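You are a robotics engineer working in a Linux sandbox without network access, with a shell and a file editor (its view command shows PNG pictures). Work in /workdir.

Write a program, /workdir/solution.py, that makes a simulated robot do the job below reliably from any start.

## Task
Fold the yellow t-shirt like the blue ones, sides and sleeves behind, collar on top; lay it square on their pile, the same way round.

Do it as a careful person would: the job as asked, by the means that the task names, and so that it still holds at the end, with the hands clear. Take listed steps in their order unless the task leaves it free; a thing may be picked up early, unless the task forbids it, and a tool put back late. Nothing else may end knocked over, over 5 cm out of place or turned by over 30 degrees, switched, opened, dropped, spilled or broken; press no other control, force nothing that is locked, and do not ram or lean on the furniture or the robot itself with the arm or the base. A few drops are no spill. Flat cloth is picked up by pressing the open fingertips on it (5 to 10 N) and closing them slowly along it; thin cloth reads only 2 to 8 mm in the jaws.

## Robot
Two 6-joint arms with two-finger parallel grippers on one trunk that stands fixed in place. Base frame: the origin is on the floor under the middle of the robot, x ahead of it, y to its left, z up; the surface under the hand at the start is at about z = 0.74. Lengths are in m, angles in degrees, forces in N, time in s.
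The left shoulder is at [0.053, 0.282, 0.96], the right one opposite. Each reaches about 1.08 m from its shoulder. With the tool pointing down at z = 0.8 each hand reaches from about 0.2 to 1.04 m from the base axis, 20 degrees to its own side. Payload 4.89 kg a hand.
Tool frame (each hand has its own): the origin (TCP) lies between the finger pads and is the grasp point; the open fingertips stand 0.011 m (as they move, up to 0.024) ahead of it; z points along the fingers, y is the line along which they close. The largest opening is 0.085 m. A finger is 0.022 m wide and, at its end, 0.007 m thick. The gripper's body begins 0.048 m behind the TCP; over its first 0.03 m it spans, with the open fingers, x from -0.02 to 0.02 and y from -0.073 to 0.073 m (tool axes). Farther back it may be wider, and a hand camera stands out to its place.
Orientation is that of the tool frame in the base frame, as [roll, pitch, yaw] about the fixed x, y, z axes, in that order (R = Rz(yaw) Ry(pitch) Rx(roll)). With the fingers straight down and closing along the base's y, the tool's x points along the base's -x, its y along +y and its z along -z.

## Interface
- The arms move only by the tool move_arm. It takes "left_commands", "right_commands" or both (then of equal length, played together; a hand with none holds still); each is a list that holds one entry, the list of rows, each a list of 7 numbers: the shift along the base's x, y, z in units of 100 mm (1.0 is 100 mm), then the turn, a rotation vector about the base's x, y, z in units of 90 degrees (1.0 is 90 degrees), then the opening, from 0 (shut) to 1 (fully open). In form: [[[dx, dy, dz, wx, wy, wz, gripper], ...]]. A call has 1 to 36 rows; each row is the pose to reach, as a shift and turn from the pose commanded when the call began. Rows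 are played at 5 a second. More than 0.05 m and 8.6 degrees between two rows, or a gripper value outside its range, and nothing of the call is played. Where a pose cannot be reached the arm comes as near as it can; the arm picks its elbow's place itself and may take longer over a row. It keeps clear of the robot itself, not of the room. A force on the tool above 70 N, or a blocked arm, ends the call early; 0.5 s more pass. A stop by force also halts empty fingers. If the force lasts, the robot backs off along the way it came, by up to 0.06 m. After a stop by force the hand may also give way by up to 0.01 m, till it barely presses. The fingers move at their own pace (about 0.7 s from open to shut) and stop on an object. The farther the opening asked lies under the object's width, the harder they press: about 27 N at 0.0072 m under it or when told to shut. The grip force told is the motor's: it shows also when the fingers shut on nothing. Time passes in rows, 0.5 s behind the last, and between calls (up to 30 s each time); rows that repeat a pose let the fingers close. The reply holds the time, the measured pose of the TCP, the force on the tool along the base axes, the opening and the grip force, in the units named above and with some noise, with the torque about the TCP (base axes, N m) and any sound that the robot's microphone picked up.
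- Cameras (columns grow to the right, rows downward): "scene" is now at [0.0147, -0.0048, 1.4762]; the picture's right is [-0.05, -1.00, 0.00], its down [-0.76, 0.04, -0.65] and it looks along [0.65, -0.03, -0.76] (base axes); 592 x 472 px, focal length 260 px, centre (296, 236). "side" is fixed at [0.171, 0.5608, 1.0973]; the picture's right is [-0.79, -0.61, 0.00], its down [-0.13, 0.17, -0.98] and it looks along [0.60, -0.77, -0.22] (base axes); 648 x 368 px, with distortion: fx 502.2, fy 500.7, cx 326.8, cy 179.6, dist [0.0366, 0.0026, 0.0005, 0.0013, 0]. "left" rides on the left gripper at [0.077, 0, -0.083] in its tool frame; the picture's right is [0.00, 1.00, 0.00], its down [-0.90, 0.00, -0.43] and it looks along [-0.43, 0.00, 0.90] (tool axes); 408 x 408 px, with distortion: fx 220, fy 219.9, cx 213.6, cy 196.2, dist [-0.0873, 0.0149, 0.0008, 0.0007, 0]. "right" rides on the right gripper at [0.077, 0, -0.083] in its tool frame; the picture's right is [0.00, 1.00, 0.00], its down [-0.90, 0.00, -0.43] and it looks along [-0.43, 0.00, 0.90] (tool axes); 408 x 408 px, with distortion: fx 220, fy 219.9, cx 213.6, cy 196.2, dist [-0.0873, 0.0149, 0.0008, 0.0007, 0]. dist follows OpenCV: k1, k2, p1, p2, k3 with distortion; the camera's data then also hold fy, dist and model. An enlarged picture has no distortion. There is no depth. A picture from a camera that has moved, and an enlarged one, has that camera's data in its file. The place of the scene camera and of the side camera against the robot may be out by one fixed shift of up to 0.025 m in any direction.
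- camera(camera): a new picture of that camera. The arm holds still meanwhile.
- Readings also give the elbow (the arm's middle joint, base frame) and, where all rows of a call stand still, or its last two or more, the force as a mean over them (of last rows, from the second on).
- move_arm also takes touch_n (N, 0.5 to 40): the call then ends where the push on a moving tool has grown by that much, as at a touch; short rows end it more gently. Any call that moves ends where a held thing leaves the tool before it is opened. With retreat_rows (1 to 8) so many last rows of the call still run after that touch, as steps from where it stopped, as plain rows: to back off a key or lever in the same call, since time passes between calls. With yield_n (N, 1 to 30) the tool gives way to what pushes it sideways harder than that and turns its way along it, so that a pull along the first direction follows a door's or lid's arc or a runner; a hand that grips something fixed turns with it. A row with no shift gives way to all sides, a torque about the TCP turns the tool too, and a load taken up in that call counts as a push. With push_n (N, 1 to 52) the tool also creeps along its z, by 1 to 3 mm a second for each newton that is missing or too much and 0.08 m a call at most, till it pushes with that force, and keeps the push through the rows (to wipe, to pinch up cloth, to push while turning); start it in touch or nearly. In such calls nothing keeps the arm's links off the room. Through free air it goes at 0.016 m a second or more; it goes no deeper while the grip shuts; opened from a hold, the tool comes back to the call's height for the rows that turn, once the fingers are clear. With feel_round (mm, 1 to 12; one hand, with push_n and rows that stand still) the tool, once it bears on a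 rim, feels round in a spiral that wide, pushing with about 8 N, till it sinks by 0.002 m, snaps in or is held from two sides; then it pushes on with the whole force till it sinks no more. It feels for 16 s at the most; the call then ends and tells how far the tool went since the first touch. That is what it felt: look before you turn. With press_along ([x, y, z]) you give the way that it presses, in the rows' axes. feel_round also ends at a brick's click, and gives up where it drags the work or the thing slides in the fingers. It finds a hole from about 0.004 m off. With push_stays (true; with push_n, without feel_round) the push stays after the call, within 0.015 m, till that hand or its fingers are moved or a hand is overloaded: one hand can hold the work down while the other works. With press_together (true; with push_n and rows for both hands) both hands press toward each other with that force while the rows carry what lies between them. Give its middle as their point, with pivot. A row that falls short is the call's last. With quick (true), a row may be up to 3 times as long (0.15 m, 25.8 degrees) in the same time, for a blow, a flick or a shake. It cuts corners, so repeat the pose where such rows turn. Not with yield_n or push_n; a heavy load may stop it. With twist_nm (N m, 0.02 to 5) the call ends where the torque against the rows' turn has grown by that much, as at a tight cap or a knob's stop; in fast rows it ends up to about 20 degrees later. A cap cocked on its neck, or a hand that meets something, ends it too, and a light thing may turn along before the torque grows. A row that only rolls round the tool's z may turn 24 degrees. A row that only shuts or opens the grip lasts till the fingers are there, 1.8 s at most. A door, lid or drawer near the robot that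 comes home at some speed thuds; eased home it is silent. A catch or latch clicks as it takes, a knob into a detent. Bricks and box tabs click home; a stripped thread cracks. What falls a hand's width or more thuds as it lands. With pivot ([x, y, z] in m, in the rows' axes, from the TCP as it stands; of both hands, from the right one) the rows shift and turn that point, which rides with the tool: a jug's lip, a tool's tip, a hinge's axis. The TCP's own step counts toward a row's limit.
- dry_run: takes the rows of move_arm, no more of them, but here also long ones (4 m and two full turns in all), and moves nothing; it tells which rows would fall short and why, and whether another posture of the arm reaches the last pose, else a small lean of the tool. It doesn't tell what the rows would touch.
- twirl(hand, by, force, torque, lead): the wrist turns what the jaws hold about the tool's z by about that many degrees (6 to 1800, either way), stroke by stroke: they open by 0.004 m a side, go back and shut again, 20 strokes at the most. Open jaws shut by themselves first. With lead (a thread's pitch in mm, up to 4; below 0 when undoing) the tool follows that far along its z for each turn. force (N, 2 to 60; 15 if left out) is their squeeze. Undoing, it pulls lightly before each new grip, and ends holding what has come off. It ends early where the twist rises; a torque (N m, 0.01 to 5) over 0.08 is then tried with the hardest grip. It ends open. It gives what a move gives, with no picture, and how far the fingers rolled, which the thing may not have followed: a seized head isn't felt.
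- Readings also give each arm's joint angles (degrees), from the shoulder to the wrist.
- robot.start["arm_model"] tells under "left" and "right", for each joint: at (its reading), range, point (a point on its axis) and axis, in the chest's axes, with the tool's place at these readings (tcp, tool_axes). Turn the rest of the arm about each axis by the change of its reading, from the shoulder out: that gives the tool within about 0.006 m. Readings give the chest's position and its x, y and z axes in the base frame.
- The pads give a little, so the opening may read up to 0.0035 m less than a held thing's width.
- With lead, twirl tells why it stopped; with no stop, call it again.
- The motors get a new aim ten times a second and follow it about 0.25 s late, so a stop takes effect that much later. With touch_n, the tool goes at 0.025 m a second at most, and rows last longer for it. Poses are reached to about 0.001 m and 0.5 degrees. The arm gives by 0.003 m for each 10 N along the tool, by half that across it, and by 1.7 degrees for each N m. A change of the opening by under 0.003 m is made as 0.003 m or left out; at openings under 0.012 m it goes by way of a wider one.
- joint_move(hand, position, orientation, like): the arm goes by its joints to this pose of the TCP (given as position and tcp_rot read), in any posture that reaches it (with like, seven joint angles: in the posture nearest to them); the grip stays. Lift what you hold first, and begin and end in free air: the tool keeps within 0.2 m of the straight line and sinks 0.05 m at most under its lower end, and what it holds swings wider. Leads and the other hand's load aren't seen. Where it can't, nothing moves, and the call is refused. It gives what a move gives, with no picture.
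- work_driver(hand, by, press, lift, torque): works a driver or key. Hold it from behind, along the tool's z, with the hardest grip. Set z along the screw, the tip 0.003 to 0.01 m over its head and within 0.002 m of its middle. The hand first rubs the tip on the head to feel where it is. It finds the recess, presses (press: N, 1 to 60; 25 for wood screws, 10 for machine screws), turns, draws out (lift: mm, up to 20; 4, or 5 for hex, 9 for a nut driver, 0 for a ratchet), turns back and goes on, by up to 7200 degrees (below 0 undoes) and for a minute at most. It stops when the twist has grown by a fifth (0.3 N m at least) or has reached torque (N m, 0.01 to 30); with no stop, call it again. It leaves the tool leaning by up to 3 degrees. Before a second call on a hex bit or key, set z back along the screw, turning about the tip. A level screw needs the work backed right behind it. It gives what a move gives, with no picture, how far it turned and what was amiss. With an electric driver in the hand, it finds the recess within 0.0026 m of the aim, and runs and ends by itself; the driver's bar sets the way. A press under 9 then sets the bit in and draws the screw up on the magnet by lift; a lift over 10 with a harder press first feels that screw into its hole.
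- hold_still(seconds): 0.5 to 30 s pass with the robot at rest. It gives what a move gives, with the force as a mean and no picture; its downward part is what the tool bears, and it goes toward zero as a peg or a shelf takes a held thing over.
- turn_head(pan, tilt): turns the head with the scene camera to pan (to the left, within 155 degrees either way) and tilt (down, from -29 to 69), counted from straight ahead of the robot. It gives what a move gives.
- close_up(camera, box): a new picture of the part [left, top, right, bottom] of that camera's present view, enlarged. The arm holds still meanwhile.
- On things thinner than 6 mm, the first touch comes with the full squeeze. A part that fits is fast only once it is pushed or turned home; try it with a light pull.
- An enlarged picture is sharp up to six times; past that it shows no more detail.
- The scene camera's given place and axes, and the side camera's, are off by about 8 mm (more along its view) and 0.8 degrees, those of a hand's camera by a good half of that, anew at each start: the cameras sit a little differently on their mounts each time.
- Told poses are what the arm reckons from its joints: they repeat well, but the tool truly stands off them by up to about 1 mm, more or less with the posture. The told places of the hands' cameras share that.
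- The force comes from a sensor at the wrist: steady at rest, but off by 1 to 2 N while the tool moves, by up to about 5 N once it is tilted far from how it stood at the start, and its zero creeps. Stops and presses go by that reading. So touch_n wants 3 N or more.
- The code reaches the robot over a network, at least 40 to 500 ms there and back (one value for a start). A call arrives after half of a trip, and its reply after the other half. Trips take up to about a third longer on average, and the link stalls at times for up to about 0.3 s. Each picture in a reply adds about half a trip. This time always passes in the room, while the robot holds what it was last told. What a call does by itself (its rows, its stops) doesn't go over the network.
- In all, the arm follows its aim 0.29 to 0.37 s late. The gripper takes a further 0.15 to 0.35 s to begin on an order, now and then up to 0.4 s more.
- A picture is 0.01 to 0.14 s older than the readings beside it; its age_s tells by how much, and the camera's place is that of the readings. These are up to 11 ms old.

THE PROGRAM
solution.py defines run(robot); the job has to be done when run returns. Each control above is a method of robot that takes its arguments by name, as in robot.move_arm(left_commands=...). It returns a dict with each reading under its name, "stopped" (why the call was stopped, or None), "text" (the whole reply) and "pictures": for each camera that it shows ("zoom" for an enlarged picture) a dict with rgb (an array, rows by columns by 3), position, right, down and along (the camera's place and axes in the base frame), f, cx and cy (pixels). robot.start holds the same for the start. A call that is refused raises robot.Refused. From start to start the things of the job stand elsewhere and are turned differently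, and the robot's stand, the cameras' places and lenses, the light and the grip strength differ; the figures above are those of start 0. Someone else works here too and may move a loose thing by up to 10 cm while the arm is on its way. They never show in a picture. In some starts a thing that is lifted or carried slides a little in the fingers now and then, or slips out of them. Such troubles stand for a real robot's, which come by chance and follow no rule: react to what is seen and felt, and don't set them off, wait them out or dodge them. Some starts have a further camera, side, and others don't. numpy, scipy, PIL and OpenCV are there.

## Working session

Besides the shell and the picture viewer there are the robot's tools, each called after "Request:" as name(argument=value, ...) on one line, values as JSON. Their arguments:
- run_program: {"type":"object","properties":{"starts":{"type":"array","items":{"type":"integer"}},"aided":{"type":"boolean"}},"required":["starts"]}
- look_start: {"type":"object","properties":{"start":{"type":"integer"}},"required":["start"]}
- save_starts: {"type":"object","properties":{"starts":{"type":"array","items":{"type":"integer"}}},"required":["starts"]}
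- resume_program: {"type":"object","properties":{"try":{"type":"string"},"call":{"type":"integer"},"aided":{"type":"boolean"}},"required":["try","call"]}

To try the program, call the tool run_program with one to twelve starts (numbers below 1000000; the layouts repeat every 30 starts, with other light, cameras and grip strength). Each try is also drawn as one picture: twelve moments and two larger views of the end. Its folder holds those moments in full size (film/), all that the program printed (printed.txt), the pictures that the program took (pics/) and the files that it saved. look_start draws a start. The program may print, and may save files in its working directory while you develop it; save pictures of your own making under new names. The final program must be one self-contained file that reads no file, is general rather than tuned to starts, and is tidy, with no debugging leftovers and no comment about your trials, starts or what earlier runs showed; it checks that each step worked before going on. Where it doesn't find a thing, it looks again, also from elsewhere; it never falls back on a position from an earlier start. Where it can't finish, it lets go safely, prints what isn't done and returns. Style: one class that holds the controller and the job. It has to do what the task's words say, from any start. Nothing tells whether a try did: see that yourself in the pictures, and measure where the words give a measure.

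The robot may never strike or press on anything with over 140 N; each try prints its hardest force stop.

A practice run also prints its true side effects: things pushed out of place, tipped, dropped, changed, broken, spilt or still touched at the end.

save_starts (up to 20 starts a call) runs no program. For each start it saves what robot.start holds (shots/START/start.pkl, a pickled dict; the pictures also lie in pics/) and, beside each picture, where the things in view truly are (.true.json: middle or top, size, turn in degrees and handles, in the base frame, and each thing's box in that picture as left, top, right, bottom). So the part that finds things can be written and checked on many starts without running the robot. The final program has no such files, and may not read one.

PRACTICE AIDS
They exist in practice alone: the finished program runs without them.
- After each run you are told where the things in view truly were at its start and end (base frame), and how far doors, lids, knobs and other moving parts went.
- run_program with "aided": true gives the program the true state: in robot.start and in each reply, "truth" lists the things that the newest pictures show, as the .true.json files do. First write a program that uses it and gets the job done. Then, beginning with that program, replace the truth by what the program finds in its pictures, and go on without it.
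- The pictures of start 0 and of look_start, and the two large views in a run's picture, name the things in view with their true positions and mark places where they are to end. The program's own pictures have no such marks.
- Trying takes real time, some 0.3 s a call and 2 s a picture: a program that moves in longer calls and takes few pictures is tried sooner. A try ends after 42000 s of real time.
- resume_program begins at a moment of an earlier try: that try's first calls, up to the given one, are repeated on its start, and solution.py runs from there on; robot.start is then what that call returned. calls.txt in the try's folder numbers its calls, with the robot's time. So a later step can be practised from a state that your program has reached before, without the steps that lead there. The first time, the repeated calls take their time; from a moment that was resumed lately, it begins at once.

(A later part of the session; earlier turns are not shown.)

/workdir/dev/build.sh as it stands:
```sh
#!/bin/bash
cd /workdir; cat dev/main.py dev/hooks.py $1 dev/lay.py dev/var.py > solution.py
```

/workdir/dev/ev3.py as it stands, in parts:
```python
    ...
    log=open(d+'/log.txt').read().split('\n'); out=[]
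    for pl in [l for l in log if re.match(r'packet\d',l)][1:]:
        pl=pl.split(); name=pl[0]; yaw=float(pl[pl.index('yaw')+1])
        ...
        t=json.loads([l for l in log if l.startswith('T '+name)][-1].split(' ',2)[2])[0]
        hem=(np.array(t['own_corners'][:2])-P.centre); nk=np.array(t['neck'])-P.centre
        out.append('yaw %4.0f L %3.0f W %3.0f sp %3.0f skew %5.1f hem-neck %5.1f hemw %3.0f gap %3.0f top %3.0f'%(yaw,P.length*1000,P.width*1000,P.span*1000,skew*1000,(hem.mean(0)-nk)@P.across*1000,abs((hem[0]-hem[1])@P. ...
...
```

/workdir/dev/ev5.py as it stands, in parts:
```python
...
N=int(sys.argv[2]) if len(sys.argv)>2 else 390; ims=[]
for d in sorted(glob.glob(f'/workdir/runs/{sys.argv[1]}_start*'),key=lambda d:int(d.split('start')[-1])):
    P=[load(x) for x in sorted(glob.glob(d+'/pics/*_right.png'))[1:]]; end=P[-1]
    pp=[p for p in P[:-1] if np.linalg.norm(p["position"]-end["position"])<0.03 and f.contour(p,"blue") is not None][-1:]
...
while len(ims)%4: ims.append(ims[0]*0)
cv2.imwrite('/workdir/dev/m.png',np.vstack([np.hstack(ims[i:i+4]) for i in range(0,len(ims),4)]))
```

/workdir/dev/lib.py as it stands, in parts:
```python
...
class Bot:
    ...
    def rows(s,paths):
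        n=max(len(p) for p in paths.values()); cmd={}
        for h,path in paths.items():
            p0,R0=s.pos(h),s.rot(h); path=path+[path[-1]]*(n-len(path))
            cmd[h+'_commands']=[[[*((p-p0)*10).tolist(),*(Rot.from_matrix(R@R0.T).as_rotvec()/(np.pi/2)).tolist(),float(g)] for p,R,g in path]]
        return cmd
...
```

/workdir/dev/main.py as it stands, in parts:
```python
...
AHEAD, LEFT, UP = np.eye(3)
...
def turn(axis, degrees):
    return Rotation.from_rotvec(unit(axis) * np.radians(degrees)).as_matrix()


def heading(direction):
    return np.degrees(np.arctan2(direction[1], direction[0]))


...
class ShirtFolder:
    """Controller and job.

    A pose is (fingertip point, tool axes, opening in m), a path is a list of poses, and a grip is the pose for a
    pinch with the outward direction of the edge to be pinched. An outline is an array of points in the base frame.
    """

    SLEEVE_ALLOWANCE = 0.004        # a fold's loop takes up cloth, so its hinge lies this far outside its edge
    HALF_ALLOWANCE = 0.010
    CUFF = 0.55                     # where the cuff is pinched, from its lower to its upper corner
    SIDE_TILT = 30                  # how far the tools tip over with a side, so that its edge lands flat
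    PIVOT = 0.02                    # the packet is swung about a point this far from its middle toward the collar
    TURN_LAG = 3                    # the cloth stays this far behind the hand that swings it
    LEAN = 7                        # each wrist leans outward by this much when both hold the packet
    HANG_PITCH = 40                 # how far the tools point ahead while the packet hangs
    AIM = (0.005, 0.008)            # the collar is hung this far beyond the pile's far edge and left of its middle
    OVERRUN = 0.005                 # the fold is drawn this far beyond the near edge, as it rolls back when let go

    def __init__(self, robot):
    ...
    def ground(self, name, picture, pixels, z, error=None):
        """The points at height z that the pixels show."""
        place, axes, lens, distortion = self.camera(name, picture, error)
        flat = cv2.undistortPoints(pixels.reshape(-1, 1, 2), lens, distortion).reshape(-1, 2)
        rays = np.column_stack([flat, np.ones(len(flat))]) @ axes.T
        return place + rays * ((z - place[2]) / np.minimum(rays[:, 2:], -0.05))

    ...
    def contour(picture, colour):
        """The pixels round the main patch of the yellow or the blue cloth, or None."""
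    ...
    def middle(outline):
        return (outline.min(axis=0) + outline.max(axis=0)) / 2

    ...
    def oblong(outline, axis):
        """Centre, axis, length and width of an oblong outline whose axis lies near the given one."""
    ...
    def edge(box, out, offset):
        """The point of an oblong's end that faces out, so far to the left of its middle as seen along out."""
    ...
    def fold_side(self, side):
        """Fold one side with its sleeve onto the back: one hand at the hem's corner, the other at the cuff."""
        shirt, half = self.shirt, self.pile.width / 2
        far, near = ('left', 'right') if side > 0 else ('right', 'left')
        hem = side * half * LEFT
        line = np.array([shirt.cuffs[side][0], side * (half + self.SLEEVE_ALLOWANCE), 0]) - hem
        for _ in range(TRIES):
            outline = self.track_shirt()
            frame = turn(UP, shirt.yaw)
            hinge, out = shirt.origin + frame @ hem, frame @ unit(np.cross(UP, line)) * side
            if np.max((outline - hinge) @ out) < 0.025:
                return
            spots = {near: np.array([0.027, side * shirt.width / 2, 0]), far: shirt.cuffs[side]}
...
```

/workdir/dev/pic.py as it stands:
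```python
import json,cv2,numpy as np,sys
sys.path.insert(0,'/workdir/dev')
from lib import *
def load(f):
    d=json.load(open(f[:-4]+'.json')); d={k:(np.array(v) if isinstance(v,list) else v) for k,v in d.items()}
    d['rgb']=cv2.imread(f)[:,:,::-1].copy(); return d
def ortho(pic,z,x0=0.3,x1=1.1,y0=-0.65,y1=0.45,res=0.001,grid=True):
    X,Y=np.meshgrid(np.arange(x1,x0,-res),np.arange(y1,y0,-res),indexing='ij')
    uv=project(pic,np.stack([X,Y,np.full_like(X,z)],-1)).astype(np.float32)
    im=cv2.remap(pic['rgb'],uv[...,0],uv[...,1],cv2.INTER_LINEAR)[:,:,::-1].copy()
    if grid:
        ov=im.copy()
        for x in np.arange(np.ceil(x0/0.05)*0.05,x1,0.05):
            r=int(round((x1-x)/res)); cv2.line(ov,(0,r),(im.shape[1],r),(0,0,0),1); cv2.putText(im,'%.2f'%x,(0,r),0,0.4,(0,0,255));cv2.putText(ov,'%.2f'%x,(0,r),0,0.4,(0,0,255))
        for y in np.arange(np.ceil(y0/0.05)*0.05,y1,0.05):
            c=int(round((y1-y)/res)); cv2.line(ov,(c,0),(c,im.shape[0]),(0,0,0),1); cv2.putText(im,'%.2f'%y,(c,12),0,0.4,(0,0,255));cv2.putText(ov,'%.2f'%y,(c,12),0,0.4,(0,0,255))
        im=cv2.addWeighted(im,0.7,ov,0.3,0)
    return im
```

View /workdir/dev/m1.png

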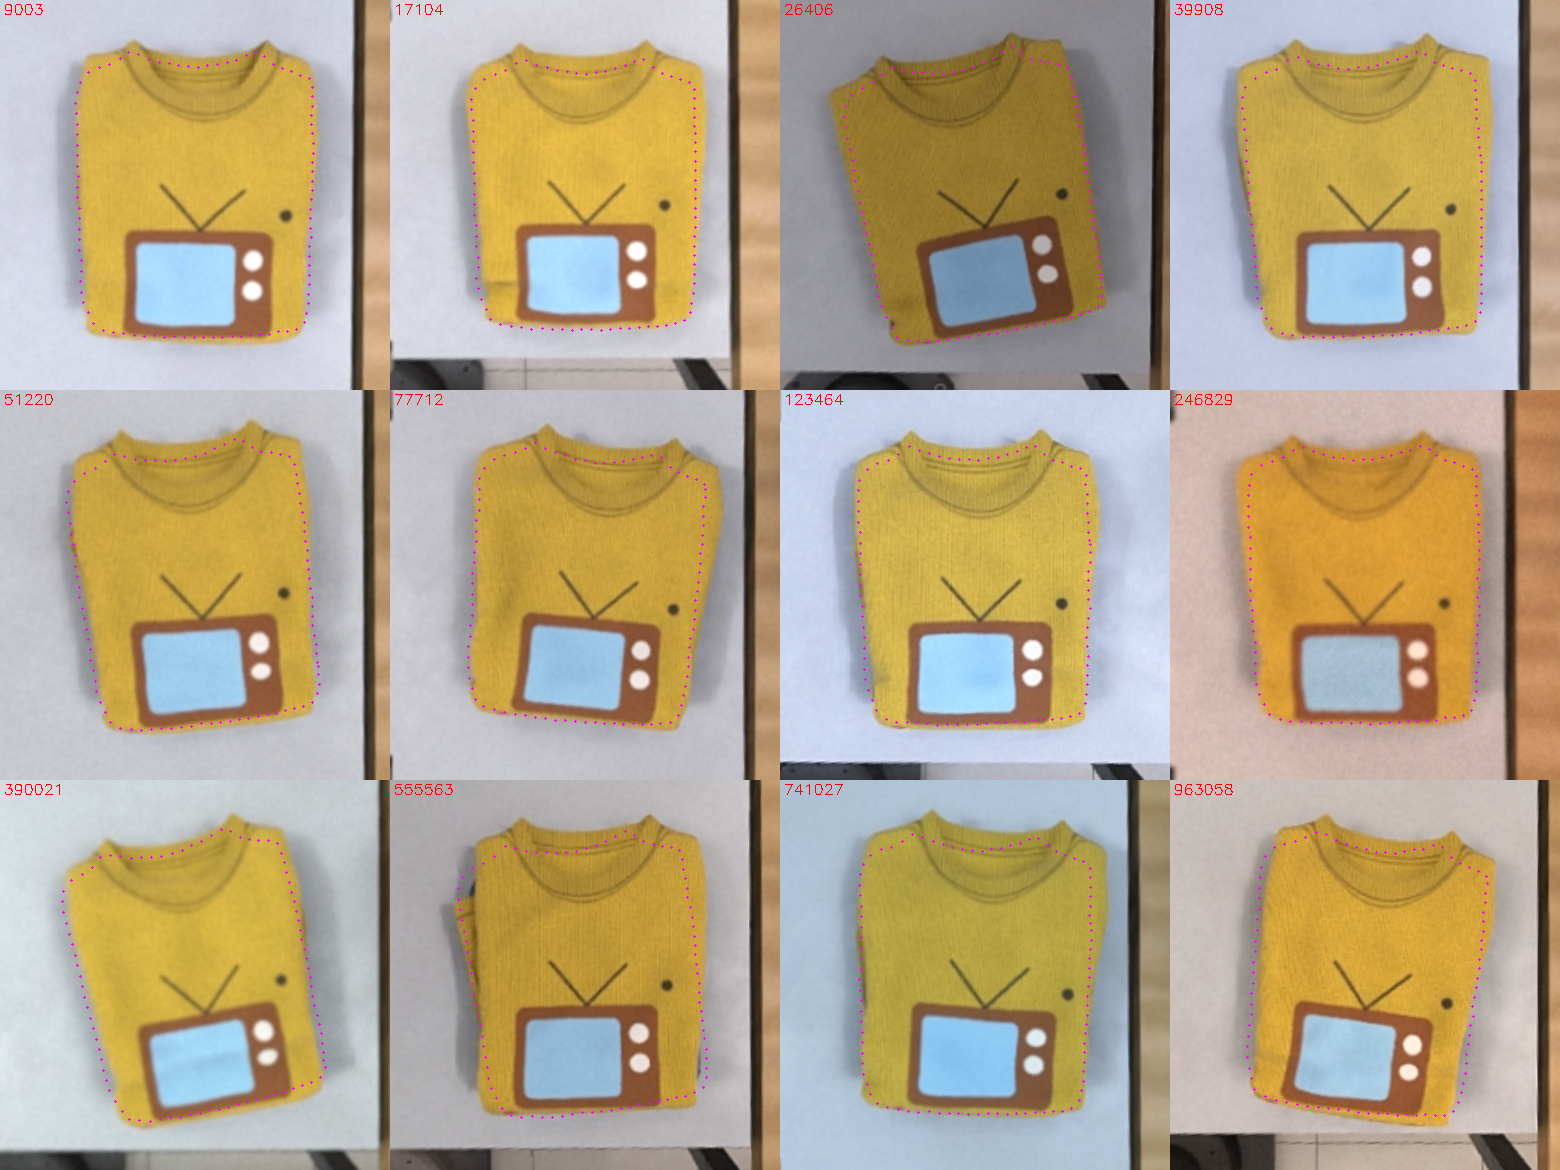

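View /workdir/dev/m2.png

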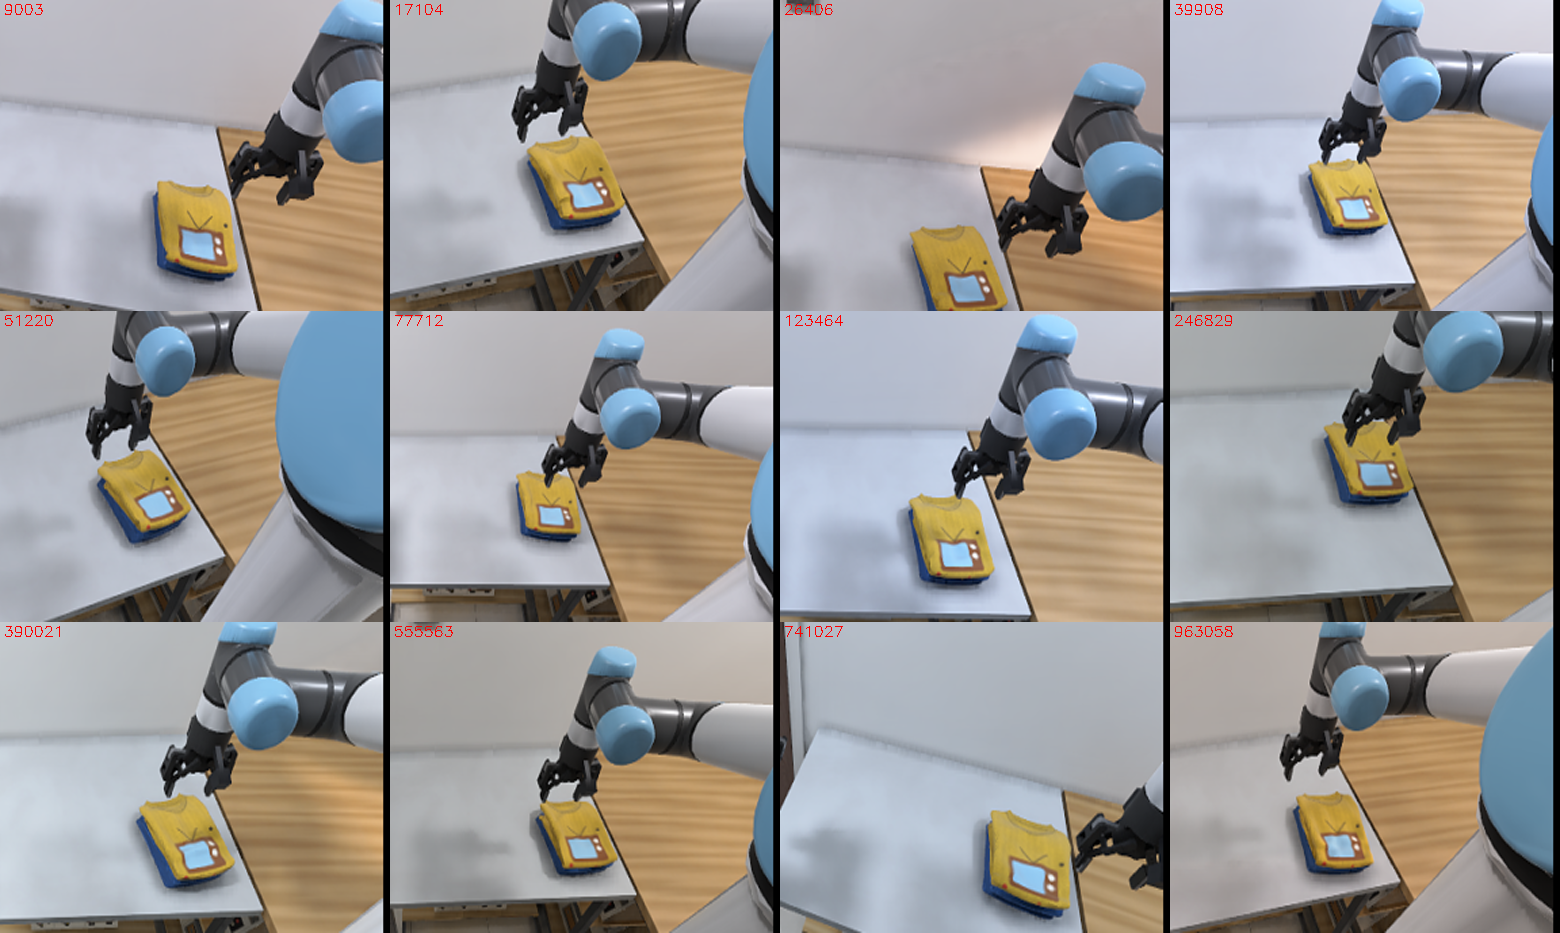

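```bash
cd /workdir && cat > /tmp/t9.py <<'EOF'
import sys,glob;sys.path.insert(0,'/workdir/dev')
from pic import *
import main
F=main.ShirtFolder; f=F.__new__(F); f.errors={'right':np.zeros(6)}; rows=[]
for d in sys.argv[1:]:
    d='/workdir/runs/'+d; P=[load(x) for x in sorted(glob.glob(d+'/pics/*_right.png'))[1:]]; Z=sorted(glob.glob(d+'/pics/*_zoom.png')); ims=[]
    for p,z in((P[7],.754),(P[-2],.754),(P[-1],.795)):
        c=f.middle(f.ground('right',p,f.contour(p,'yellow'),z)); h=0.15
        im=cv2.resize(ortho(p,z,c[0]-h,c[0]+h,c[1]-h,c[1]+h,2*h/400,grid=False),(400,400))
        for k in range(0,400,20): cv2.line(im,(k,392),(k,400),(0,0,255))
        ims.append(im)
    a=cv2.imread(Z[-1]); ims.append(cv2.resize(a,(502,400))); cv2.putText(ims[0],d[-7:],(3,14),0,0.5,(0,0,255),1); rows.append(np.hstack(ims))
cv2.imwrite('/workdir/dev/m.png',np.vstack(rows))
EOF
python /tmp/t9.py 020_start555563 020_start963058 020_start51220; cat runs/020_start555563/calls.txt | tail -22 | tr '\n' ';'; grep -E '^(layout|way|packet|end)' runs/015_start810023/log.txt runs/014_start83/log.txt runs/012_start53/log.txt | cut -c1-140
```

```text
78 146.6 s close_up;79 150.9 s move_arm;80 154.7 s move_arm;81 156.3 s move_arm;82 160.0 s move_arm;83 161.3 s hold_still;84 161.7 s camera;85 163.2 s dry_run;86 167.2 s move_arm;87 169.1 s move_arm;88 170.7 s move_arm;89 172.3 s move_arm;90 172.7 s close_up;91 175.8 s move_arm;92 182.6 s move_arm;93 183.0 s close_up;94 188.2 s move_arm;95 190.9 s move_arm;96 195.6 s move_arm;97 197.0 s hold_still;98 197.3 s camera;99 201.0 s move_arm;runs/015_start810023/log.txt:layout 23 {'PIVOT': 0.0}
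runs/015_start810023/log.txt:way [0.0, 0.0]
runs/015_start810023/log.txt:way [0.01, 16.0]
runs/015_start810023/log.txt:packet1 c [0.677, -0.107] yaw -0.0 L 0.444 W 0.178 span 0.182
runs/015_start810023/log.txt:way [0.16]
runs/015_start810023/log.txt:packet2 c [0.629, -0.112] yaw -0.5 L 0.234 W 0.189 span 0.193
runs/015_start810023/log.txt:packet3 c [0.633, -0.108] yaw -175.8 L 0.235 W 0.188 span 0.194
runs/015_start810023/log.txt:way [70, 10, 33]
runs/015_start810023/log.txt:end c [0.562, -0.491] yaw 7.7 L 0.240 W 0.194 span 0.203
runs/014_start83/log.txt:layout 23 {}
runs/014_start83/log.txt:way [0.0, 0.0]
runs/014_start83/log.txt:way [0.01, 16.0]
runs/014_start83/log.txt:packet1 c [0.681, -0.101] yaw -0.2 L 0.442 W 0.184 span 0.188
runs/014_start83/log.txt:way [0.16]
runs/014_start83/log.txt:packet2 c [0.633, -0.102] yaw -0.6 L 0.230 W 0.191 span 0.196
runs/014_start83/log.txt:packet3 c [0.633, -0.103] yaw -172.3 L 0.231 W 0.188 span 0.193
runs/014_start83/log.txt:way [70, 10, 33]
runs/014_start83/log.txt:end c [0.568, -0.496] yaw 6.3 L 0.236 W 0.196 span 0.209
runs/012_start53/log.txt:layout 23 {'PITCH_COST': 1, 'SLEEVE_ALLOWANCE': 0.02}
runs/012_start53/log.txt:way [0.0, 0.0]
runs/012_start53/log.txt:way [0.01, 16.0]
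runs/012_start53/log.txt:packet1 c [0.68, -0.108] yaw -0.1 L 0.439 W 0.197 span 0.204
runs/012_start53/log.txt:way [0.13]
runs/012_start53/log.txt:packet2 c [0.656, -0.11] yaw -1.3 L 0.242 W 0.201 span 0.207
runs/012_start53/log.txt:packet3 c [0.659, -0.117] yaw 170.9 L 0.242 W 0.201 span 0.207
runs/012_start53/log.txt:packet4 c [0.66, -0.12] yaw 179.5 L 0.240 W 0.201 span 0.207
runs/012_start53/log.txt:way [55, 10, 25]
runs/012_start53/log.txt:end c [0.583, -0.487] yaw 6.0 L 0.224 W 0.207 span 0.221
```

View /workdir/dev/m.png

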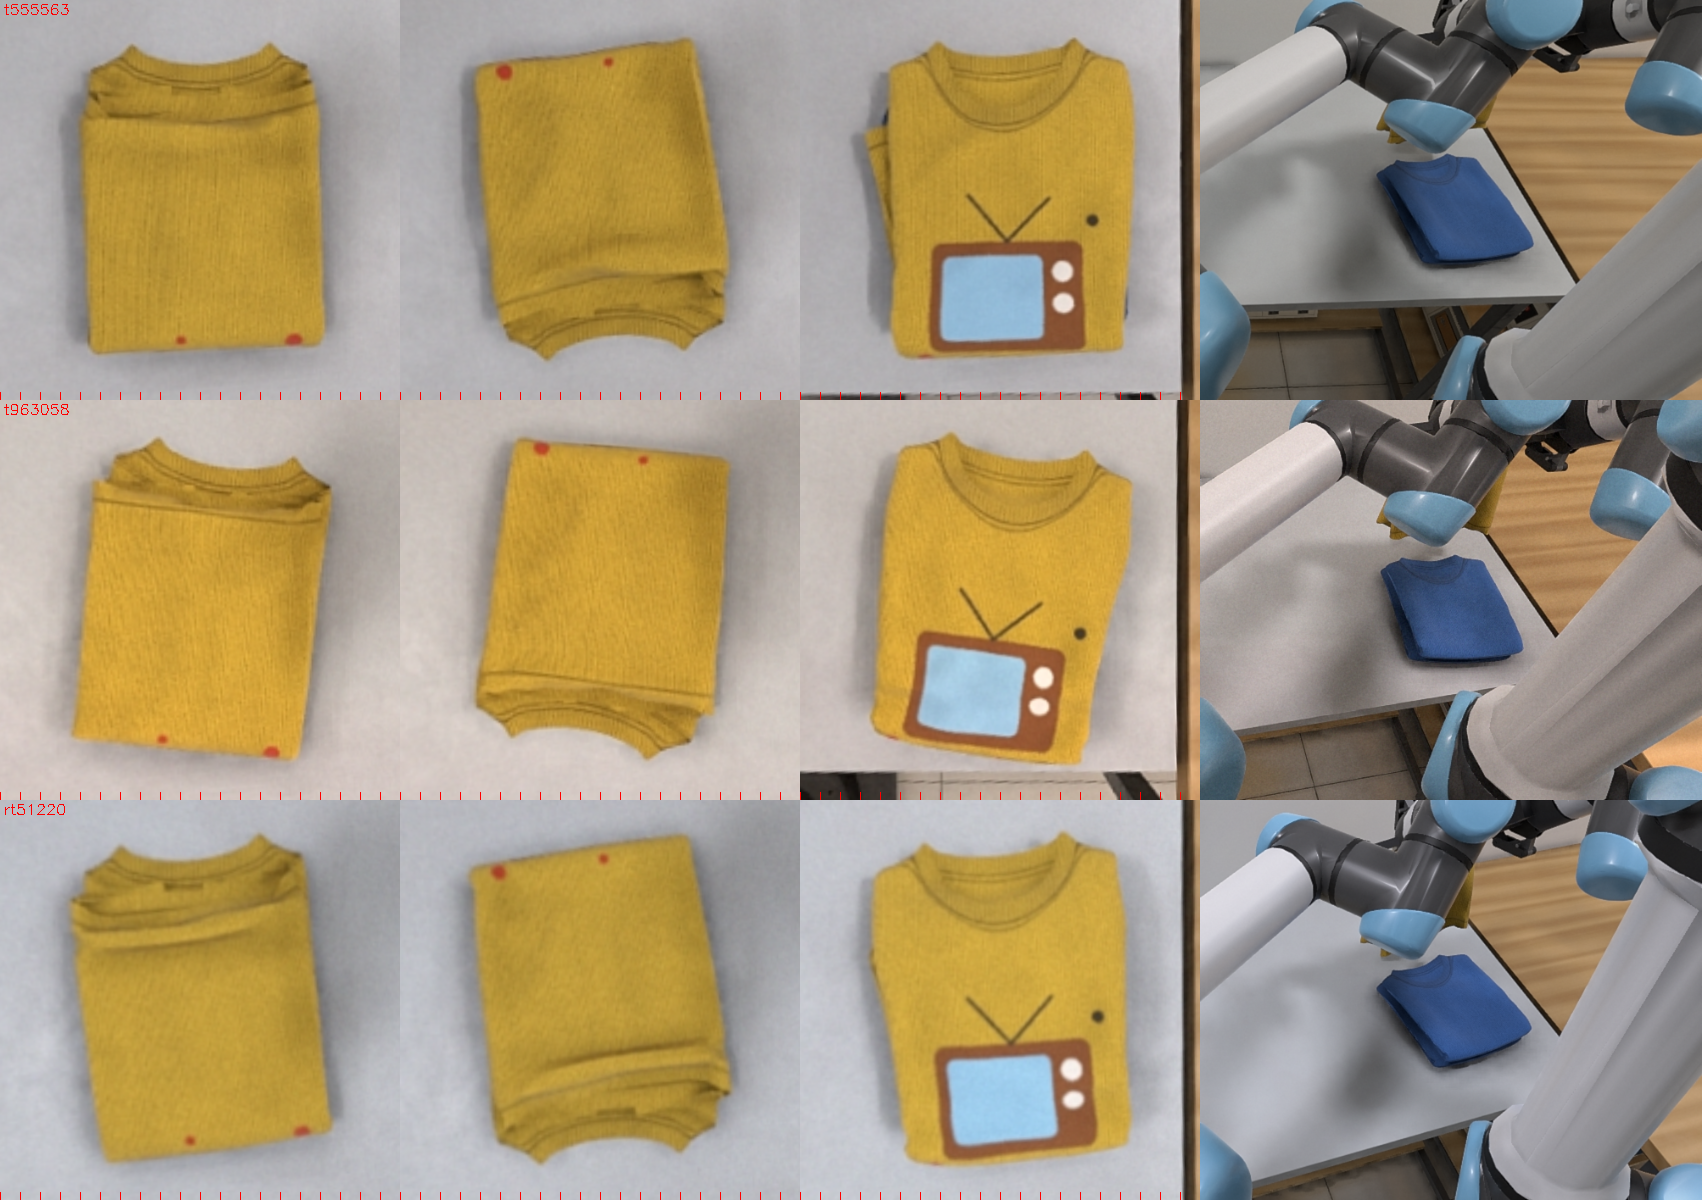

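```bash
cd /workdir && cat > /tmp/t10.py <<'EOF'
import sys,glob,json,re,numpy as np;sys.path[:0]=['/workdir/dev']
from main import *
F=ShirtFolder; A=[]
for d in sorted(glob.glob('/workdir/runs/01[45689]_start*')):
    log=open(d+'/log.txt').read(); L=log.split('\n')
    if 'T end' not in log or re.search(r"SLIP': \([34]",log) or "'pile'" in log: continue
    pl=[l for l in L if re.match(r'packet\d',l)][-1].split(); yaw=float(pl[pl.index('yaw')+1])
    P=F.oblong(np.load(f'{d}/o_{pl[0]}.npy'),turn(UP,yaw)[:,0]); left=-P.across
    t=json.loads([l for l in L if l.startswith('T '+pl[0])][-1].split(' ',2)[2])[0]
    T=json.loads([l for l in L if l.startswith('T end')][-1][6:]); e=T[0]; ac=turn(UP,T[1]['yaw']+90)[:,1]; c=np.array(T[1]['centre'])
    b=[(np.array(x)-P.centre)@left for x in (*t['own_corners'][:2],t['neck'])]; a=[(np.array(x)-c)@ac for x in (*e['own_corners'][:2],e['neck'])]
    e2=[F.edge(P,-P.axis,s*0.065) for s in (1,-1)]; skew=(e2[0]-e2[1])@-P.axis
    way=eval(re.findall(r'^way (.*)',log,re.M)[-1]); sw=(T[1]['yaw']+90-heading(-P.axis)+180)%360-180
    r=np.r_[1000*(a[0]-b[0]),1000*(a[1]-b[1]),1000*(a[2]-b[2]),1000*((a[0]-b[0]+a[1]-b[1])/2-a[2]+b[2]),1000*skew,sw,way]; A.append(r)
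    print(d[14:].ljust(18),L[0].split()[1].rjust(2),'shift hemL %5.1f hemR %5.1f neck %5.1f | hem-neck %5.1f | skew %5.1f swing %5.1f way %d %d %d'%tuple(r))
A=np.array(A); print(np.round(A.mean(0),1),np.round(A.std(0),1)); print(np.round(np.corrcoef(A.T)[2:4],2))
EOF
python /tmp/t10.py
```

```text
014_start64         4 shift hemL   7.2 hemR  -4.5 neck -12.0 | hem-neck  13.3 | skew   3.0 swing  -4.5 way 70 15 33
014_start65         5 shift hemL  28.4 hemR -23.9 neck  -8.4 | hem-neck  10.7 | skew   2.8 swing   1.7 way 40 0 40
014_start66         6 shift hemL  27.8 hemR -25.6 neck  12.3 | hem-neck -11.2 | skew  -2.6 swing  -5.6 way 40 0 40
014_start69         9 shift hemL  25.8 hemR -19.5 neck  -0.8 | hem-neck   3.9 | skew  -2.0 swing  -4.1 way 40 0 33
014_start70        10 shift hemL  21.9 hemR -21.3 neck -14.4 | hem-neck  14.7 | skew   1.5 swing  -1.0 way 55 10 26
014_start71        11 shift hemL  52.4 hemR -26.5 neck -13.5 | hem-neck  26.4 | skew   1.6 swing  -5.6 way 40 0 40
014_start73        13 shift hemL  14.0 hemR -21.7 neck   4.9 | hem-neck  -8.7 | skew  -4.8 swing  -6.0 way 70 10 40
014_start77        17 shift hemL  20.0 hemR -21.8 neck   4.2 | hem-neck  -5.1 | skew  -6.5 swing  -6.5 way 40 0 26
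014_start79        19 shift hemL  17.9 hemR -25.0 neck  -6.6 | hem-neck   3.0 | skew  -2.2 swing  -8.7 way 70 20 40
014_start80        20 shift hemL  15.1 hemR -24.5 neck   9.1 | hem-neck -13.7 | skew  -2.9 swing  -6.7 way 55 5 33
014_start83        23 shift hemL   6.1 hemR -24.3 neck -16.1 | hem-neck   7.0 | skew  -0.1 swing  -0.7 way 70 10 33
014_start88        28 shift hemL  18.6 hemR -34.0 neck   2.2 | hem-neck  -9.9 | skew  -6.7 swing  -7.1 way 70 0 26
015_start1203       3 shift hemL  20.6 hemR -24.4 neck -12.7 | hem-neck  10.8 | skew  -3.3 swing  -0.8 way 40 0 40
015_start151511    11 shift hemL  13.5 hemR -29.2 neck  -8.8 | hem-neck   1.0 | skew  -4.4 swing  -0.4 way 40 0 40
015_start23315      5 shift hemL  22.7 hemR -28.6 neck  -8.1 | hem-neck   5.2 | skew  -7.5 swing   2.7 way 40 0 40
015_start299983    13 shift hemL  19.8 hemR -13.6 neck  -3.2 | hem-neck   6.3 | skew  -3.3 swing  -0.7 way 55 10 40
015_start370369    19 shift hemL   6.4 hemR -22.7 neck   4.6 | hem-neck -12.7 | skew  -7.3 swing   0.3 way 70 20 40
015_start3994       4 shift hemL   5.5 hemR -14.5 neck  -8.1 | hem-neck   3.6 | skew  -4.8 swing   0.8 way 70 15 33
015_start45006      6 shift hemL  29.8 hemR -28.8 neck  -8.0 | hem-neck   8.5 | skew  -7.7 swing   1.9 way 40 0 40
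015_start600021    21 shift hemL  12.1 hemR -33.5 neck -12.2 | hem-neck   1.6 | skew  -8.5 swing   1.3 way 55 0 33
015_start66669      9 shift hemL   5.6 hemR -17.6 neck  -0.7 | hem-neck  -5.4 | skew  -6.9 swing  -0.7 way 40 0 33
015_start810023    23 shift hemL   4.0 hemR -20.9 neck  -3.3 | hem-neck  -5.1 | skew  -8.3 swing   2.8 way 70 10 33
015_start93010     10 shift hemL  -5.0 hemR -28.1 neck  -6.5 | hem-neck -10.0 | skew  -6.0 swing   0.7 way 55 10 26
015_start990028    28 shift hemL   8.2 hemR -27.8 neck   6.5 | hem-neck -16.3 | skew  -5.3 swing   0.5 way 70 0 26
016_start1230       0 shift hemL  16.8 hemR -18.1 neck   1.1 | hem-neck  -1.8 | skew  -7.2 swing   0.9 way 55 0 40
016_start23342      2 shift hemL  28.4 hemR -24.6 neck   1.5 | hem-neck   0.4 | skew  -7.4 swing   0.5 way 40 0 33
016_start4021       1 shift hemL   4.2 hemR  -0.9 neck  -3.2 | hem-neck   4.8 | skew  -2.1 swing   1.7 way 55 5 40
016_start45038      8 shift hemL  14.5 hemR -28.5 neck  11.5 | hem-neck -18.5 | skew  -9.2 swing   1.6 way 55 5 40
016_start66702     12 shift hemL  28.1 hemR -21.2 neck  -2.7 | hem-neck   6.1 | skew  -3.3 swing  -0.1 way 55 0 40
018_start2102       2 shift hemL  25.2 hemR  -7.8 neck  -5.7 | hem-neck  14.3 | skew  -6.1 swing   0.5 way 40 0 33
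018_start2103       3 shift hemL  38.9 hemR -19.9 neck   6.6 | hem-neck   2.9 | skew  -5.4 swing  -1.1 way 40 0 40
018_start2104       4 shift hemL   7.5 hemR -16.5 neck  -1.6 | hem-neck  -2.9 | skew  -4.5 swing  -0.2 way 55 15 33
018_start2107       7 shift hemL  27.3 hemR -24.2 neck  -4.0 | hem-neck   5.5 | skew  -7.9 swing   0.6 way 70 0 40
018_start2113      13 shift hemL  22.6 hemR -21.4 neck  -6.7 | hem-neck   7.3 | skew  -4.1 swing  -0.7 way 70 5 40
018_start2115      15 shift hemL  22.6 hemR -31.1 neck  -3.5 | hem-neck  -0.7 | skew  -3.3 swing   0.6 way 55 0 40
018_start2116      16 shift hemL  26.3 hemR -32.0 neck -13.4 | hem-neck  10.5 | skew  -7.0 swing  -0.7 way 40 0 33
018_start2129      29 shift hemL  18.0 hemR -25.0 neck  -4.5 | hem-neck   1.0 | skew  -2.5 swing   1.3 way 40 0 33
[ 18.4 -22.5  -3.4   1.3  -4.4  -1.1  53.4   4.5  35.6] [11.   7.2  7.3  9.6  3.2  3.  12.5  6.2  5. ]
[[-0.04 -0.02  1.   -0.79 -0.38 -0.22  0.04 -0.09  0.03]
 [ 0.52  0.26 -0.79  1.    0.51  0.07 -0.28 -0.11  0.21]]
```

```bash
cd /workdir && python - <<'EOF'
p='dev/main.py'; s=open(p).read()
def rep(a,b):
    global s
    assert s.count(a)==1,(s.count(a),a); s=s.replace(a,b)
rep('''    HALF_ALLOWANCE = 0.010
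''','''    HALF_ALLOWANCE = 0.010
    HEM_TAPER = 0.003               # each side is folded this much farther in at the hem, which spreads when it hangs
''')
rep("hem = side * half * LEFT","hem = side * (half - self.HEM_TAPER) * LEFT")
open(p,'w').write(s)
EOF
awk 'length>120{print FILENAME": "FNR}' dev/main.py; cp dev/main.py solution.py; python /tmp/t.py $(seq 0 29) 2>&1 | grep -cE '^The yellow'; python -c "print([n%30 for n in (8243,14711,28383,36635,62113,85357,131415,271846,314152,577224,662605,918266)])"
```

```text
30
[23, 11, 3, 5, 13, 7, 15, 16, 22, 24, 25, 26]
```

Request:
run_program(starts=[8243,14711,28383,36635,62113,85357,131415,271846,314152,577224,662605,918266], aided=false)

```text
start 8243: the program ran to its end; ended at 192 s after 96 calls; force stops 0; side effects: none; picture: runs/021_start8243/film.png
truly, at the start (base frame, m): yellow t-shirt middle [0.695, -0.105, 0.742], its own corners (two of the hem, then the upper outer ends) [[0.465, -0.273, 0.742], [0.462, 0.06, 0.742], [0.808, 0.148, 0.743], [0.812, -0.356, 0.743]], the middle of its top edge [0.898, -0.103, 0.742], 100% lying open; folded blue t-shirt middle [0.56, -0.492, 0.771], turned -83.0 degrees; folded blue t-shirt middle [0.572, -0.482, 0.75], turned -85.0 degrees
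truly, at the end (base frame, m): yellow t-shirt middle [0.552, -0.494, 0.794], its own corners (two of the hem, then the upper outer ends) [[0.636, -0.434, 0.785], [0.638, -0.521, 0.789], [0.599, -0.446, 0.791], [0.596, -0.537, 0.796]], the middle of its top edge [0.673, -0.48, 0.783], 28% lying open; folded blue t-shirt middle [0.56, -0.492, 0.771], turned -83.0 degrees; folded blue t-shirt middle [0.572, -0.482, 0.75], turned -85.0 degrees
truly, parts that move: door lever turns from 0 (shut) to 40 (open) degrees: -0 at the start, -0 to -0 on the way, -0 at the end
The yellow shirt lies folded on the pile.

start 14711: the program ran to its end; ended at 194 s after 98 calls; force stops 0; side effects: none; picture: runs/021_start14711/film.png
truly, at the start (base frame, m): yellow t-shirt middle [0.67, 0.106, 0.742], its own corners (two of the hem, then the upper outer ends) [[0.444, -0.067, 0.742], [0.434, 0.266, 0.742], [0.777, 0.362, 0.743], [0.792, -0.143, 0.743]], the middle of its top edge [0.873, 0.112, 0.742], 100% lying open; folded blue t-shirt middle [0.595, -0.292, 0.771], turned -82.0 degrees; folded blue t-shirt middle [0.606, -0.282, 0.75], turned -84.0 degrees; door lever middle [1.022, 0.611, 1.021], turned to -0.0 degrees (shut 0.0, open 40.0)
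truly, at the end (base frame, m): yellow t-shirt middle [0.588, -0.297, 0.795], its own corners (two of the hem, then the upper outer ends) [[0.665, -0.256, 0.794], [0.685, -0.328, 0.79], [0.621, -0.235, 0.792], [0.637, -0.355, 0.806]], the middle of its top edge [0.709, -0.293, 0.783], 27% lying open; folded blue t-shirt middle [0.595, -0.292, 0.771], turned -82.0 degrees; folded blue t-shirt middle [0.606, -0.282, 0.75], turned -84.0 degrees
truly, parts that move: door lever turns from 0 (shut) to 40 (open) degrees: -0 at the start, -0 to -0 on the way, -0 at the end
The yellow shirt lies folded on the pile.

start 28383: the program ran to its end; ended at 193 s after 102 calls; force stops 0; side effects: none; picture: runs/021_start28383/film.png
truly, at the start (base frame, m): yellow t-shirt middle [0.696, 0.1, 0.742], its own corners (two of the hem, then the upper outer ends) [[0.485, -0.092, 0.742], [0.447, 0.239, 0.742], [0.782, 0.363, 0.743], [0.839, -0.138, 0.743]], the middle of its top edge [0.898, 0.123, 0.742], 100% lying open; folded blue t-shirt middle [0.591, -0.302, 0.771], turned -90.0 degrees; folded blue t-shirt middle [0.601, -0.299, 0.75], turned -93.0 degrees; door lever middle [1.022, 0.611, 1.021], turned to -0.0 degrees (shut 0.0, open 40.0)
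truly, at the end (base frame, m): yellow t-shirt middle [0.582, -0.303, 0.795], its own corners (two of the hem, then the upper outer ends) [[0.675, -0.271, 0.787], [0.66, -0.352, 0.788], [0.628, -0.25, 0.791], [0.617, -0.349, 0.809]], the middle of its top edge [0.7, -0.31, 0.783], 27% lying open; folded blue t-shirt middle [0.591, -0.302, 0.771], turned -90.0 degrees; folded blue t-shirt middle [0.601, -0.299, 0.75], turned -93.0 degrees
truly, parts that move: door lever turns from 0 (shut) to 40 (open) degrees: -0 at the start, -0 to -0 on the way, -0 at the end
The yellow shirt lies folded on the pile.

start 36635: the program ran to its end; ended at 174 s after 99 calls; force stops 0; side effects: none; picture: runs/021_start36635/film.png
truly, at the start (base frame, m): yellow t-shirt middle [0.719, 0.094, 0.742], its own corners (two of the hem, then the upper outer ends) [[0.479, -0.06, 0.742], [0.497, 0.273, 0.742], [0.848, 0.339, 0.743], [0.82, -0.165, 0.743]], the middle of its top edge [0.922, 0.082, 0.742], 100% lying open; folded blue t-shirt middle [0.539, -0.294, 0.771], turned -84.0 degrees; folded blue t-shirt middle [0.551, -0.286, 0.75], turned -87.0 degrees; door lever middle [1.022, 0.611, 1.021], turned to -0.0 degrees (shut 0.0, open 40.0)
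truly, at the end (base frame, m): yellow t-shirt middle [0.527, -0.292, 0.793], its own corners (two of the hem, then the upper outer ends) [[0.61, -0.224, 0.785], [0.609, -0.332, 0.792], [0.569, -0.248, 0.789], [0.582, -0.32, 0.798]], the middle of its top edge [0.647, -0.287, 0.783], 29% lying open; folded blue t-shirt middle [0.539, -0.294, 0.771], turned -84.0 degrees; folded blue t-shirt middle [0.551, -0.286, 0.75], turned -87.0 degrees
truly, parts that move: door lever turns from 0 (shut) to 40 (open) degrees: -0 at the start, -0 to -0 on the way, -0 at the end
The yellow shirt lies folded on the pile.

start 62113: the program ran to its end; ended at 188 s after 99 calls; force stops 0; side effects: none; picture: runs/021_start62113/film.png
truly, at the start (base frame, m): yellow t-shirt middle [0.712, -0.097, 0.742], its own corners (two of the hem, then the upper outer ends) [[0.494, -0.281, 0.742], [0.468, 0.05, 0.742], [0.807, 0.163, 0.743], [0.846, -0.34, 0.743]], the middle of its top edge [0.914, -0.081, 0.742], 100% lying open; folded blue t-shirt middle [0.585, -0.471, 0.771], turned -88.0 degrees; folded blue t-shirt middle [0.595, -0.466, 0.75], turned -91.0 degrees
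truly, at the end (base frame, m): yellow t-shirt middle [0.577, -0.474, 0.795], its own corners (two of the hem, then the upper outer ends) [[0.662, -0.426, 0.783], [0.656, -0.52, 0.786], [0.611, -0.458, 0.793], [0.602, -0.476, 0.797]], the middle of its top edge [0.697, -0.473, 0.783], 29% lying open; folded blue t-shirt middle [0.585, -0.471, 0.771], turned -88.0 degrees; folded blue t-shirt middle [0.595, -0.466, 0.75], turned -91.0 degrees
The yellow shirt lies folded on the pile.

start 85357: the program ran to its end; ended at 170 s after 99 calls; force stops 0; side effects: none; picture: runs/021_start85357/film.png
truly, at the start (base frame, m): yellow t-shirt middle [0.705, 0.068, 0.742], its own corners (two of the hem, then the upper outer ends) [[0.473, -0.097, 0.742], [0.474, 0.236, 0.742], [0.821, 0.32, 0.743], [0.818, -0.185, 0.743]], the middle of its top edge [0.908, 0.067, 0.742], 100% lying open; folded blue t-shirt middle [0.705, -0.352, 0.771], turned -94.0 degrees; folded blue t-shirt middle [0.715, -0.352, 0.75], turned -96.0 degrees
truly, at the end (base frame, m): yellow t-shirt middle [0.696, -0.352, 0.793], its own corners (two of the hem, then the upper outer ends) [[0.782, -0.281, 0.786], [0.772, -0.386, 0.788], [0.754, -0.31, 0.788], [0.723, -0.364, 0.792]], the middle of its top edge [0.821, -0.367, 0.782], 31% lying open; folded blue t-shirt middle [0.705, -0.352, 0.771], turned -94.0 degrees; folded blue t-shirt middle [0.715, -0.352, 0.75], turned -96.0 degrees
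The yellow shirt lies folded on the pile.

start 131415: the program ran to its end; ended at 163 s after 97 calls; force stops 0; side effects: none; picture: runs/021_start131415/film.png
truly, at the start (base frame, m): yellow t-shirt middle [0.649, -0.009, 0.742], its own corners (two of the hem, then the upper outer ends) [[0.421, -0.181, 0.742], [0.414, 0.152, 0.742], [0.758, 0.246, 0.743], [0.77, -0.259, 0.743]], the middle of its top edge [0.852, -0.004, 0.742], 100% lying open; folded blue t-shirt middle [0.611, -0.4, 0.771], turned -92.0 degrees; folded blue t-shirt middle [0.621, -0.399, 0.75], turned -94.0 degrees
truly, at the end (base frame, m): yellow t-shirt middle [0.597, -0.401, 0.794], its own corners (two of the hem, then the upper outer ends) [[0.684, -0.367, 0.786], [0.684, -0.441, 0.787], [0.649, -0.35, 0.791], [0.631, -0.442, 0.795]], the middle of its top edge [0.719, -0.407, 0.783], 29% lying open; folded blue t-shirt middle [0.611, -0.4, 0.771], turned -92.0 degrees; folded blue t-shirt middle [0.621, -0.399, 0.75], turned -94.0 degrees
The yellow shirt lies folded on the pile.

start 271846: the program ran to its end; ended at 187 s after 97 calls; force stops 0; side effects: none; picture: runs/021_start271846/film.png
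truly, at the start (base frame, m): yellow t-shirt middle [0.692, -0.009, 0.742], its own corners (two of the hem, then the upper outer ends) [[0.459, -0.173, 0.742], [0.463, 0.16, 0.742], [0.81, 0.242, 0.743], [0.804, -0.262, 0.743]], the middle of its top edge [0.895, -0.011, 0.742], 100% lying open; folded blue t-shirt middle [0.545, -0.352, 0.771], turned -94.0 degrees; folded blue t-shirt middle [0.555, -0.353, 0.75], turned -97.0 degrees
truly, at the end (base frame, m): yellow t-shirt middle [0.532, -0.349, 0.794], its own corners (two of the hem, then the upper outer ends) [[0.629, -0.308, 0.786], [0.613, -0.387, 0.787], [0.571, -0.303, 0.791], [0.573, -0.406, 0.796]], the middle of its top edge [0.65, -0.356, 0.783], 27% lying open; folded blue t-shirt middle [0.545, -0.352, 0.771], turned -94.0 degrees; folded blue t-shirt middle [0.555, -0.353, 0.75], turned -96.0 degrees
truly, parts that move: door lever turns from 0 (shut) to 40 (open) degrees: -0 at the start, -0 to -0 on the way, -0 at the end
The yellow shirt lies folded on the pile.

start 314152: the program ran to its end; ended at 181 s after 99 calls; force stops 0; side effects: none; picture: runs/021_start314152/film.png
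truly, at the start (base frame, m): yellow t-shirt middle [0.64, -0.037, 0.742], its own corners (two of the hem, then the upper outer ends) [[0.407, -0.201, 0.742], [0.41, 0.132, 0.742], [0.757, 0.214, 0.743], [0.752, -0.29, 0.743]], the middle of its top edge [0.843, -0.039, 0.742], 100% lying open; folded blue t-shirt middle [0.543, -0.438, 0.771], turned -88.0 degrees; folded blue t-shirt middle [0.553, -0.433, 0.75], turned -91.0 degrees
truly, at the end (base frame, m): yellow t-shirt middle [0.535, -0.437, 0.793], its own corners (two of the hem, then the upper outer ends) [[0.624, -0.401, 0.788], [0.629, -0.485, 0.788], [0.582, -0.386, 0.791], [0.583, -0.488, 0.801]], the middle of its top edge [0.65, -0.428, 0.783], 28% lying open; folded blue t-shirt middle [0.543, -0.438, 0.771], turned -88.0 degrees; folded blue t-shirt middle [0.553, -0.433, 0.75], turned -91.0 degrees
The yellow shirt lies folded on the pile.

start 577224: the program ran to its end; ended at 170 s after 99 calls; force stops 0; side effects: none; picture: runs/021_start577224/film.png
truly, at the start (base frame, m): yellow t-shirt middle [0.662, -0.064, 0.742], its own corners (two of the hem, then the upper outer ends) [[0.419, -0.213, 0.742], [0.444, 0.119, 0.742], [0.796, 0.179, 0.743], [0.757, -0.325, 0.743]], the middle of its top edge [0.864, -0.08, 0.742], 100% lying open; folded blue t-shirt middle [0.543, -0.452, 0.771], turned -95.0 degrees; folded blue t-shirt middle [0.553, -0.454, 0.75], turned -98.0 degrees
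truly, at the end (base frame, m): yellow t-shirt middle [0.542, -0.45, 0.794], its own corners (two of the hem, then the upper outer ends) [[0.637, -0.396, 0.786], [0.623, -0.509, 0.789], [0.591, -0.412, 0.791], [0.575, -0.477, 0.791]], the middle of its top edge [0.656, -0.463, 0.783], 28% lying open; folded blue t-shirt middle [0.543, -0.452, 0.771], turned -95.0 degrees; folded blue t-shirt middle [0.553, -0.454, 0.75], turned -98.0 degrees
truly, parts that move: door lever turns from 0 (shut) to 40 (open) degrees: -0 at the start, -0 to -0 on the way, -0 at the end
The yellow shirt lies folded on the pile.

start 662605: the program ran to its end; ended at 181 s after 97 calls; force stops 0; side effects: none; picture: runs/021_start662605/film.png
truly, at the start (base frame, m): yellow t-shirt middle [0.648, -0.06, 0.742], its own corners (two of the hem, then the upper outer ends) [[0.402, -0.204, 0.742], [0.433, 0.128, 0.742], [0.786, 0.181, 0.743], [0.738, -0.322, 0.743]], the middle of its top edge [0.85, -0.079, 0.742], 100% lying open; folded blue t-shirt middle [0.604, -0.447, 0.771], turned -91.0 degrees; folded blue t-shirt middle [0.614, -0.445, 0.75], turned -94.0 degrees
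truly, at the end (base frame, m): yellow t-shirt middle [0.597, -0.445, 0.795], its own corners (two of the hem, then the upper outer ends) [[0.688, -0.398, 0.786], [0.682, -0.491, 0.787], [0.644, -0.397, 0.793], [0.639, -0.46, 0.791]], the middle of its top edge [0.717, -0.455, 0.783], 29% lying open; folded blue t-shirt middle [0.604, -0.447, 0.771], turned -91.0 degrees; folded blue t-shirt middle [0.614, -0.445, 0.75], turned -94.0 degrees
truly, parts that move: door lever turns from 0 (shut) to 40 (open) degrees: -0 at the start, -0 to -0 on the way, -0 at the end
The yellow shirt lies folded on the pile.

start 918266: the program ran to its end; ended at 175 s after 99 calls; force stops 0; side effects: none; picture: runs/021_start918266/film.png
truly, at the start (base frame, m): yellow t-shirt middle [0.663, 0.005, 0.742], its own corners (two of the hem, then the upper outer ends) [[0.434, -0.165, 0.742], [0.429, 0.168, 0.742], [0.774, 0.259, 0.743], [0.782, -0.245, 0.743]], the middle of its top edge [0.866, 0.008, 0.742], 100% lying open; folded blue t-shirt middle [0.543, -0.388, 0.771], turned -87.0 degrees; folded blue t-shirt middle [0.554, -0.382, 0.75], turned -90.0 degrees
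truly, at the end (base frame, m): yellow t-shirt middle [0.533, -0.388, 0.793], its own corners (two of the hem, then the upper outer ends) [[0.618, -0.34, 0.786], [0.618, -0.42, 0.789], [0.573, -0.331, 0.791], [0.588, -0.436, 0.798]], the middle of its top edge [0.653, -0.384, 0.783], 29% lying open; folded blue t-shirt middle [0.543, -0.388, 0.771], turned -87.0 degrees; folded blue t-shirt middle [0.554, -0.382, 0.75], turned -90.0 degrees
truly, parts that move: door lever turns from 0 (shut) to 40 (open) degrees: -0 at the start, -0 to -0 on the way, -0 at the end
The yellow shirt lies folded on the pile.
```

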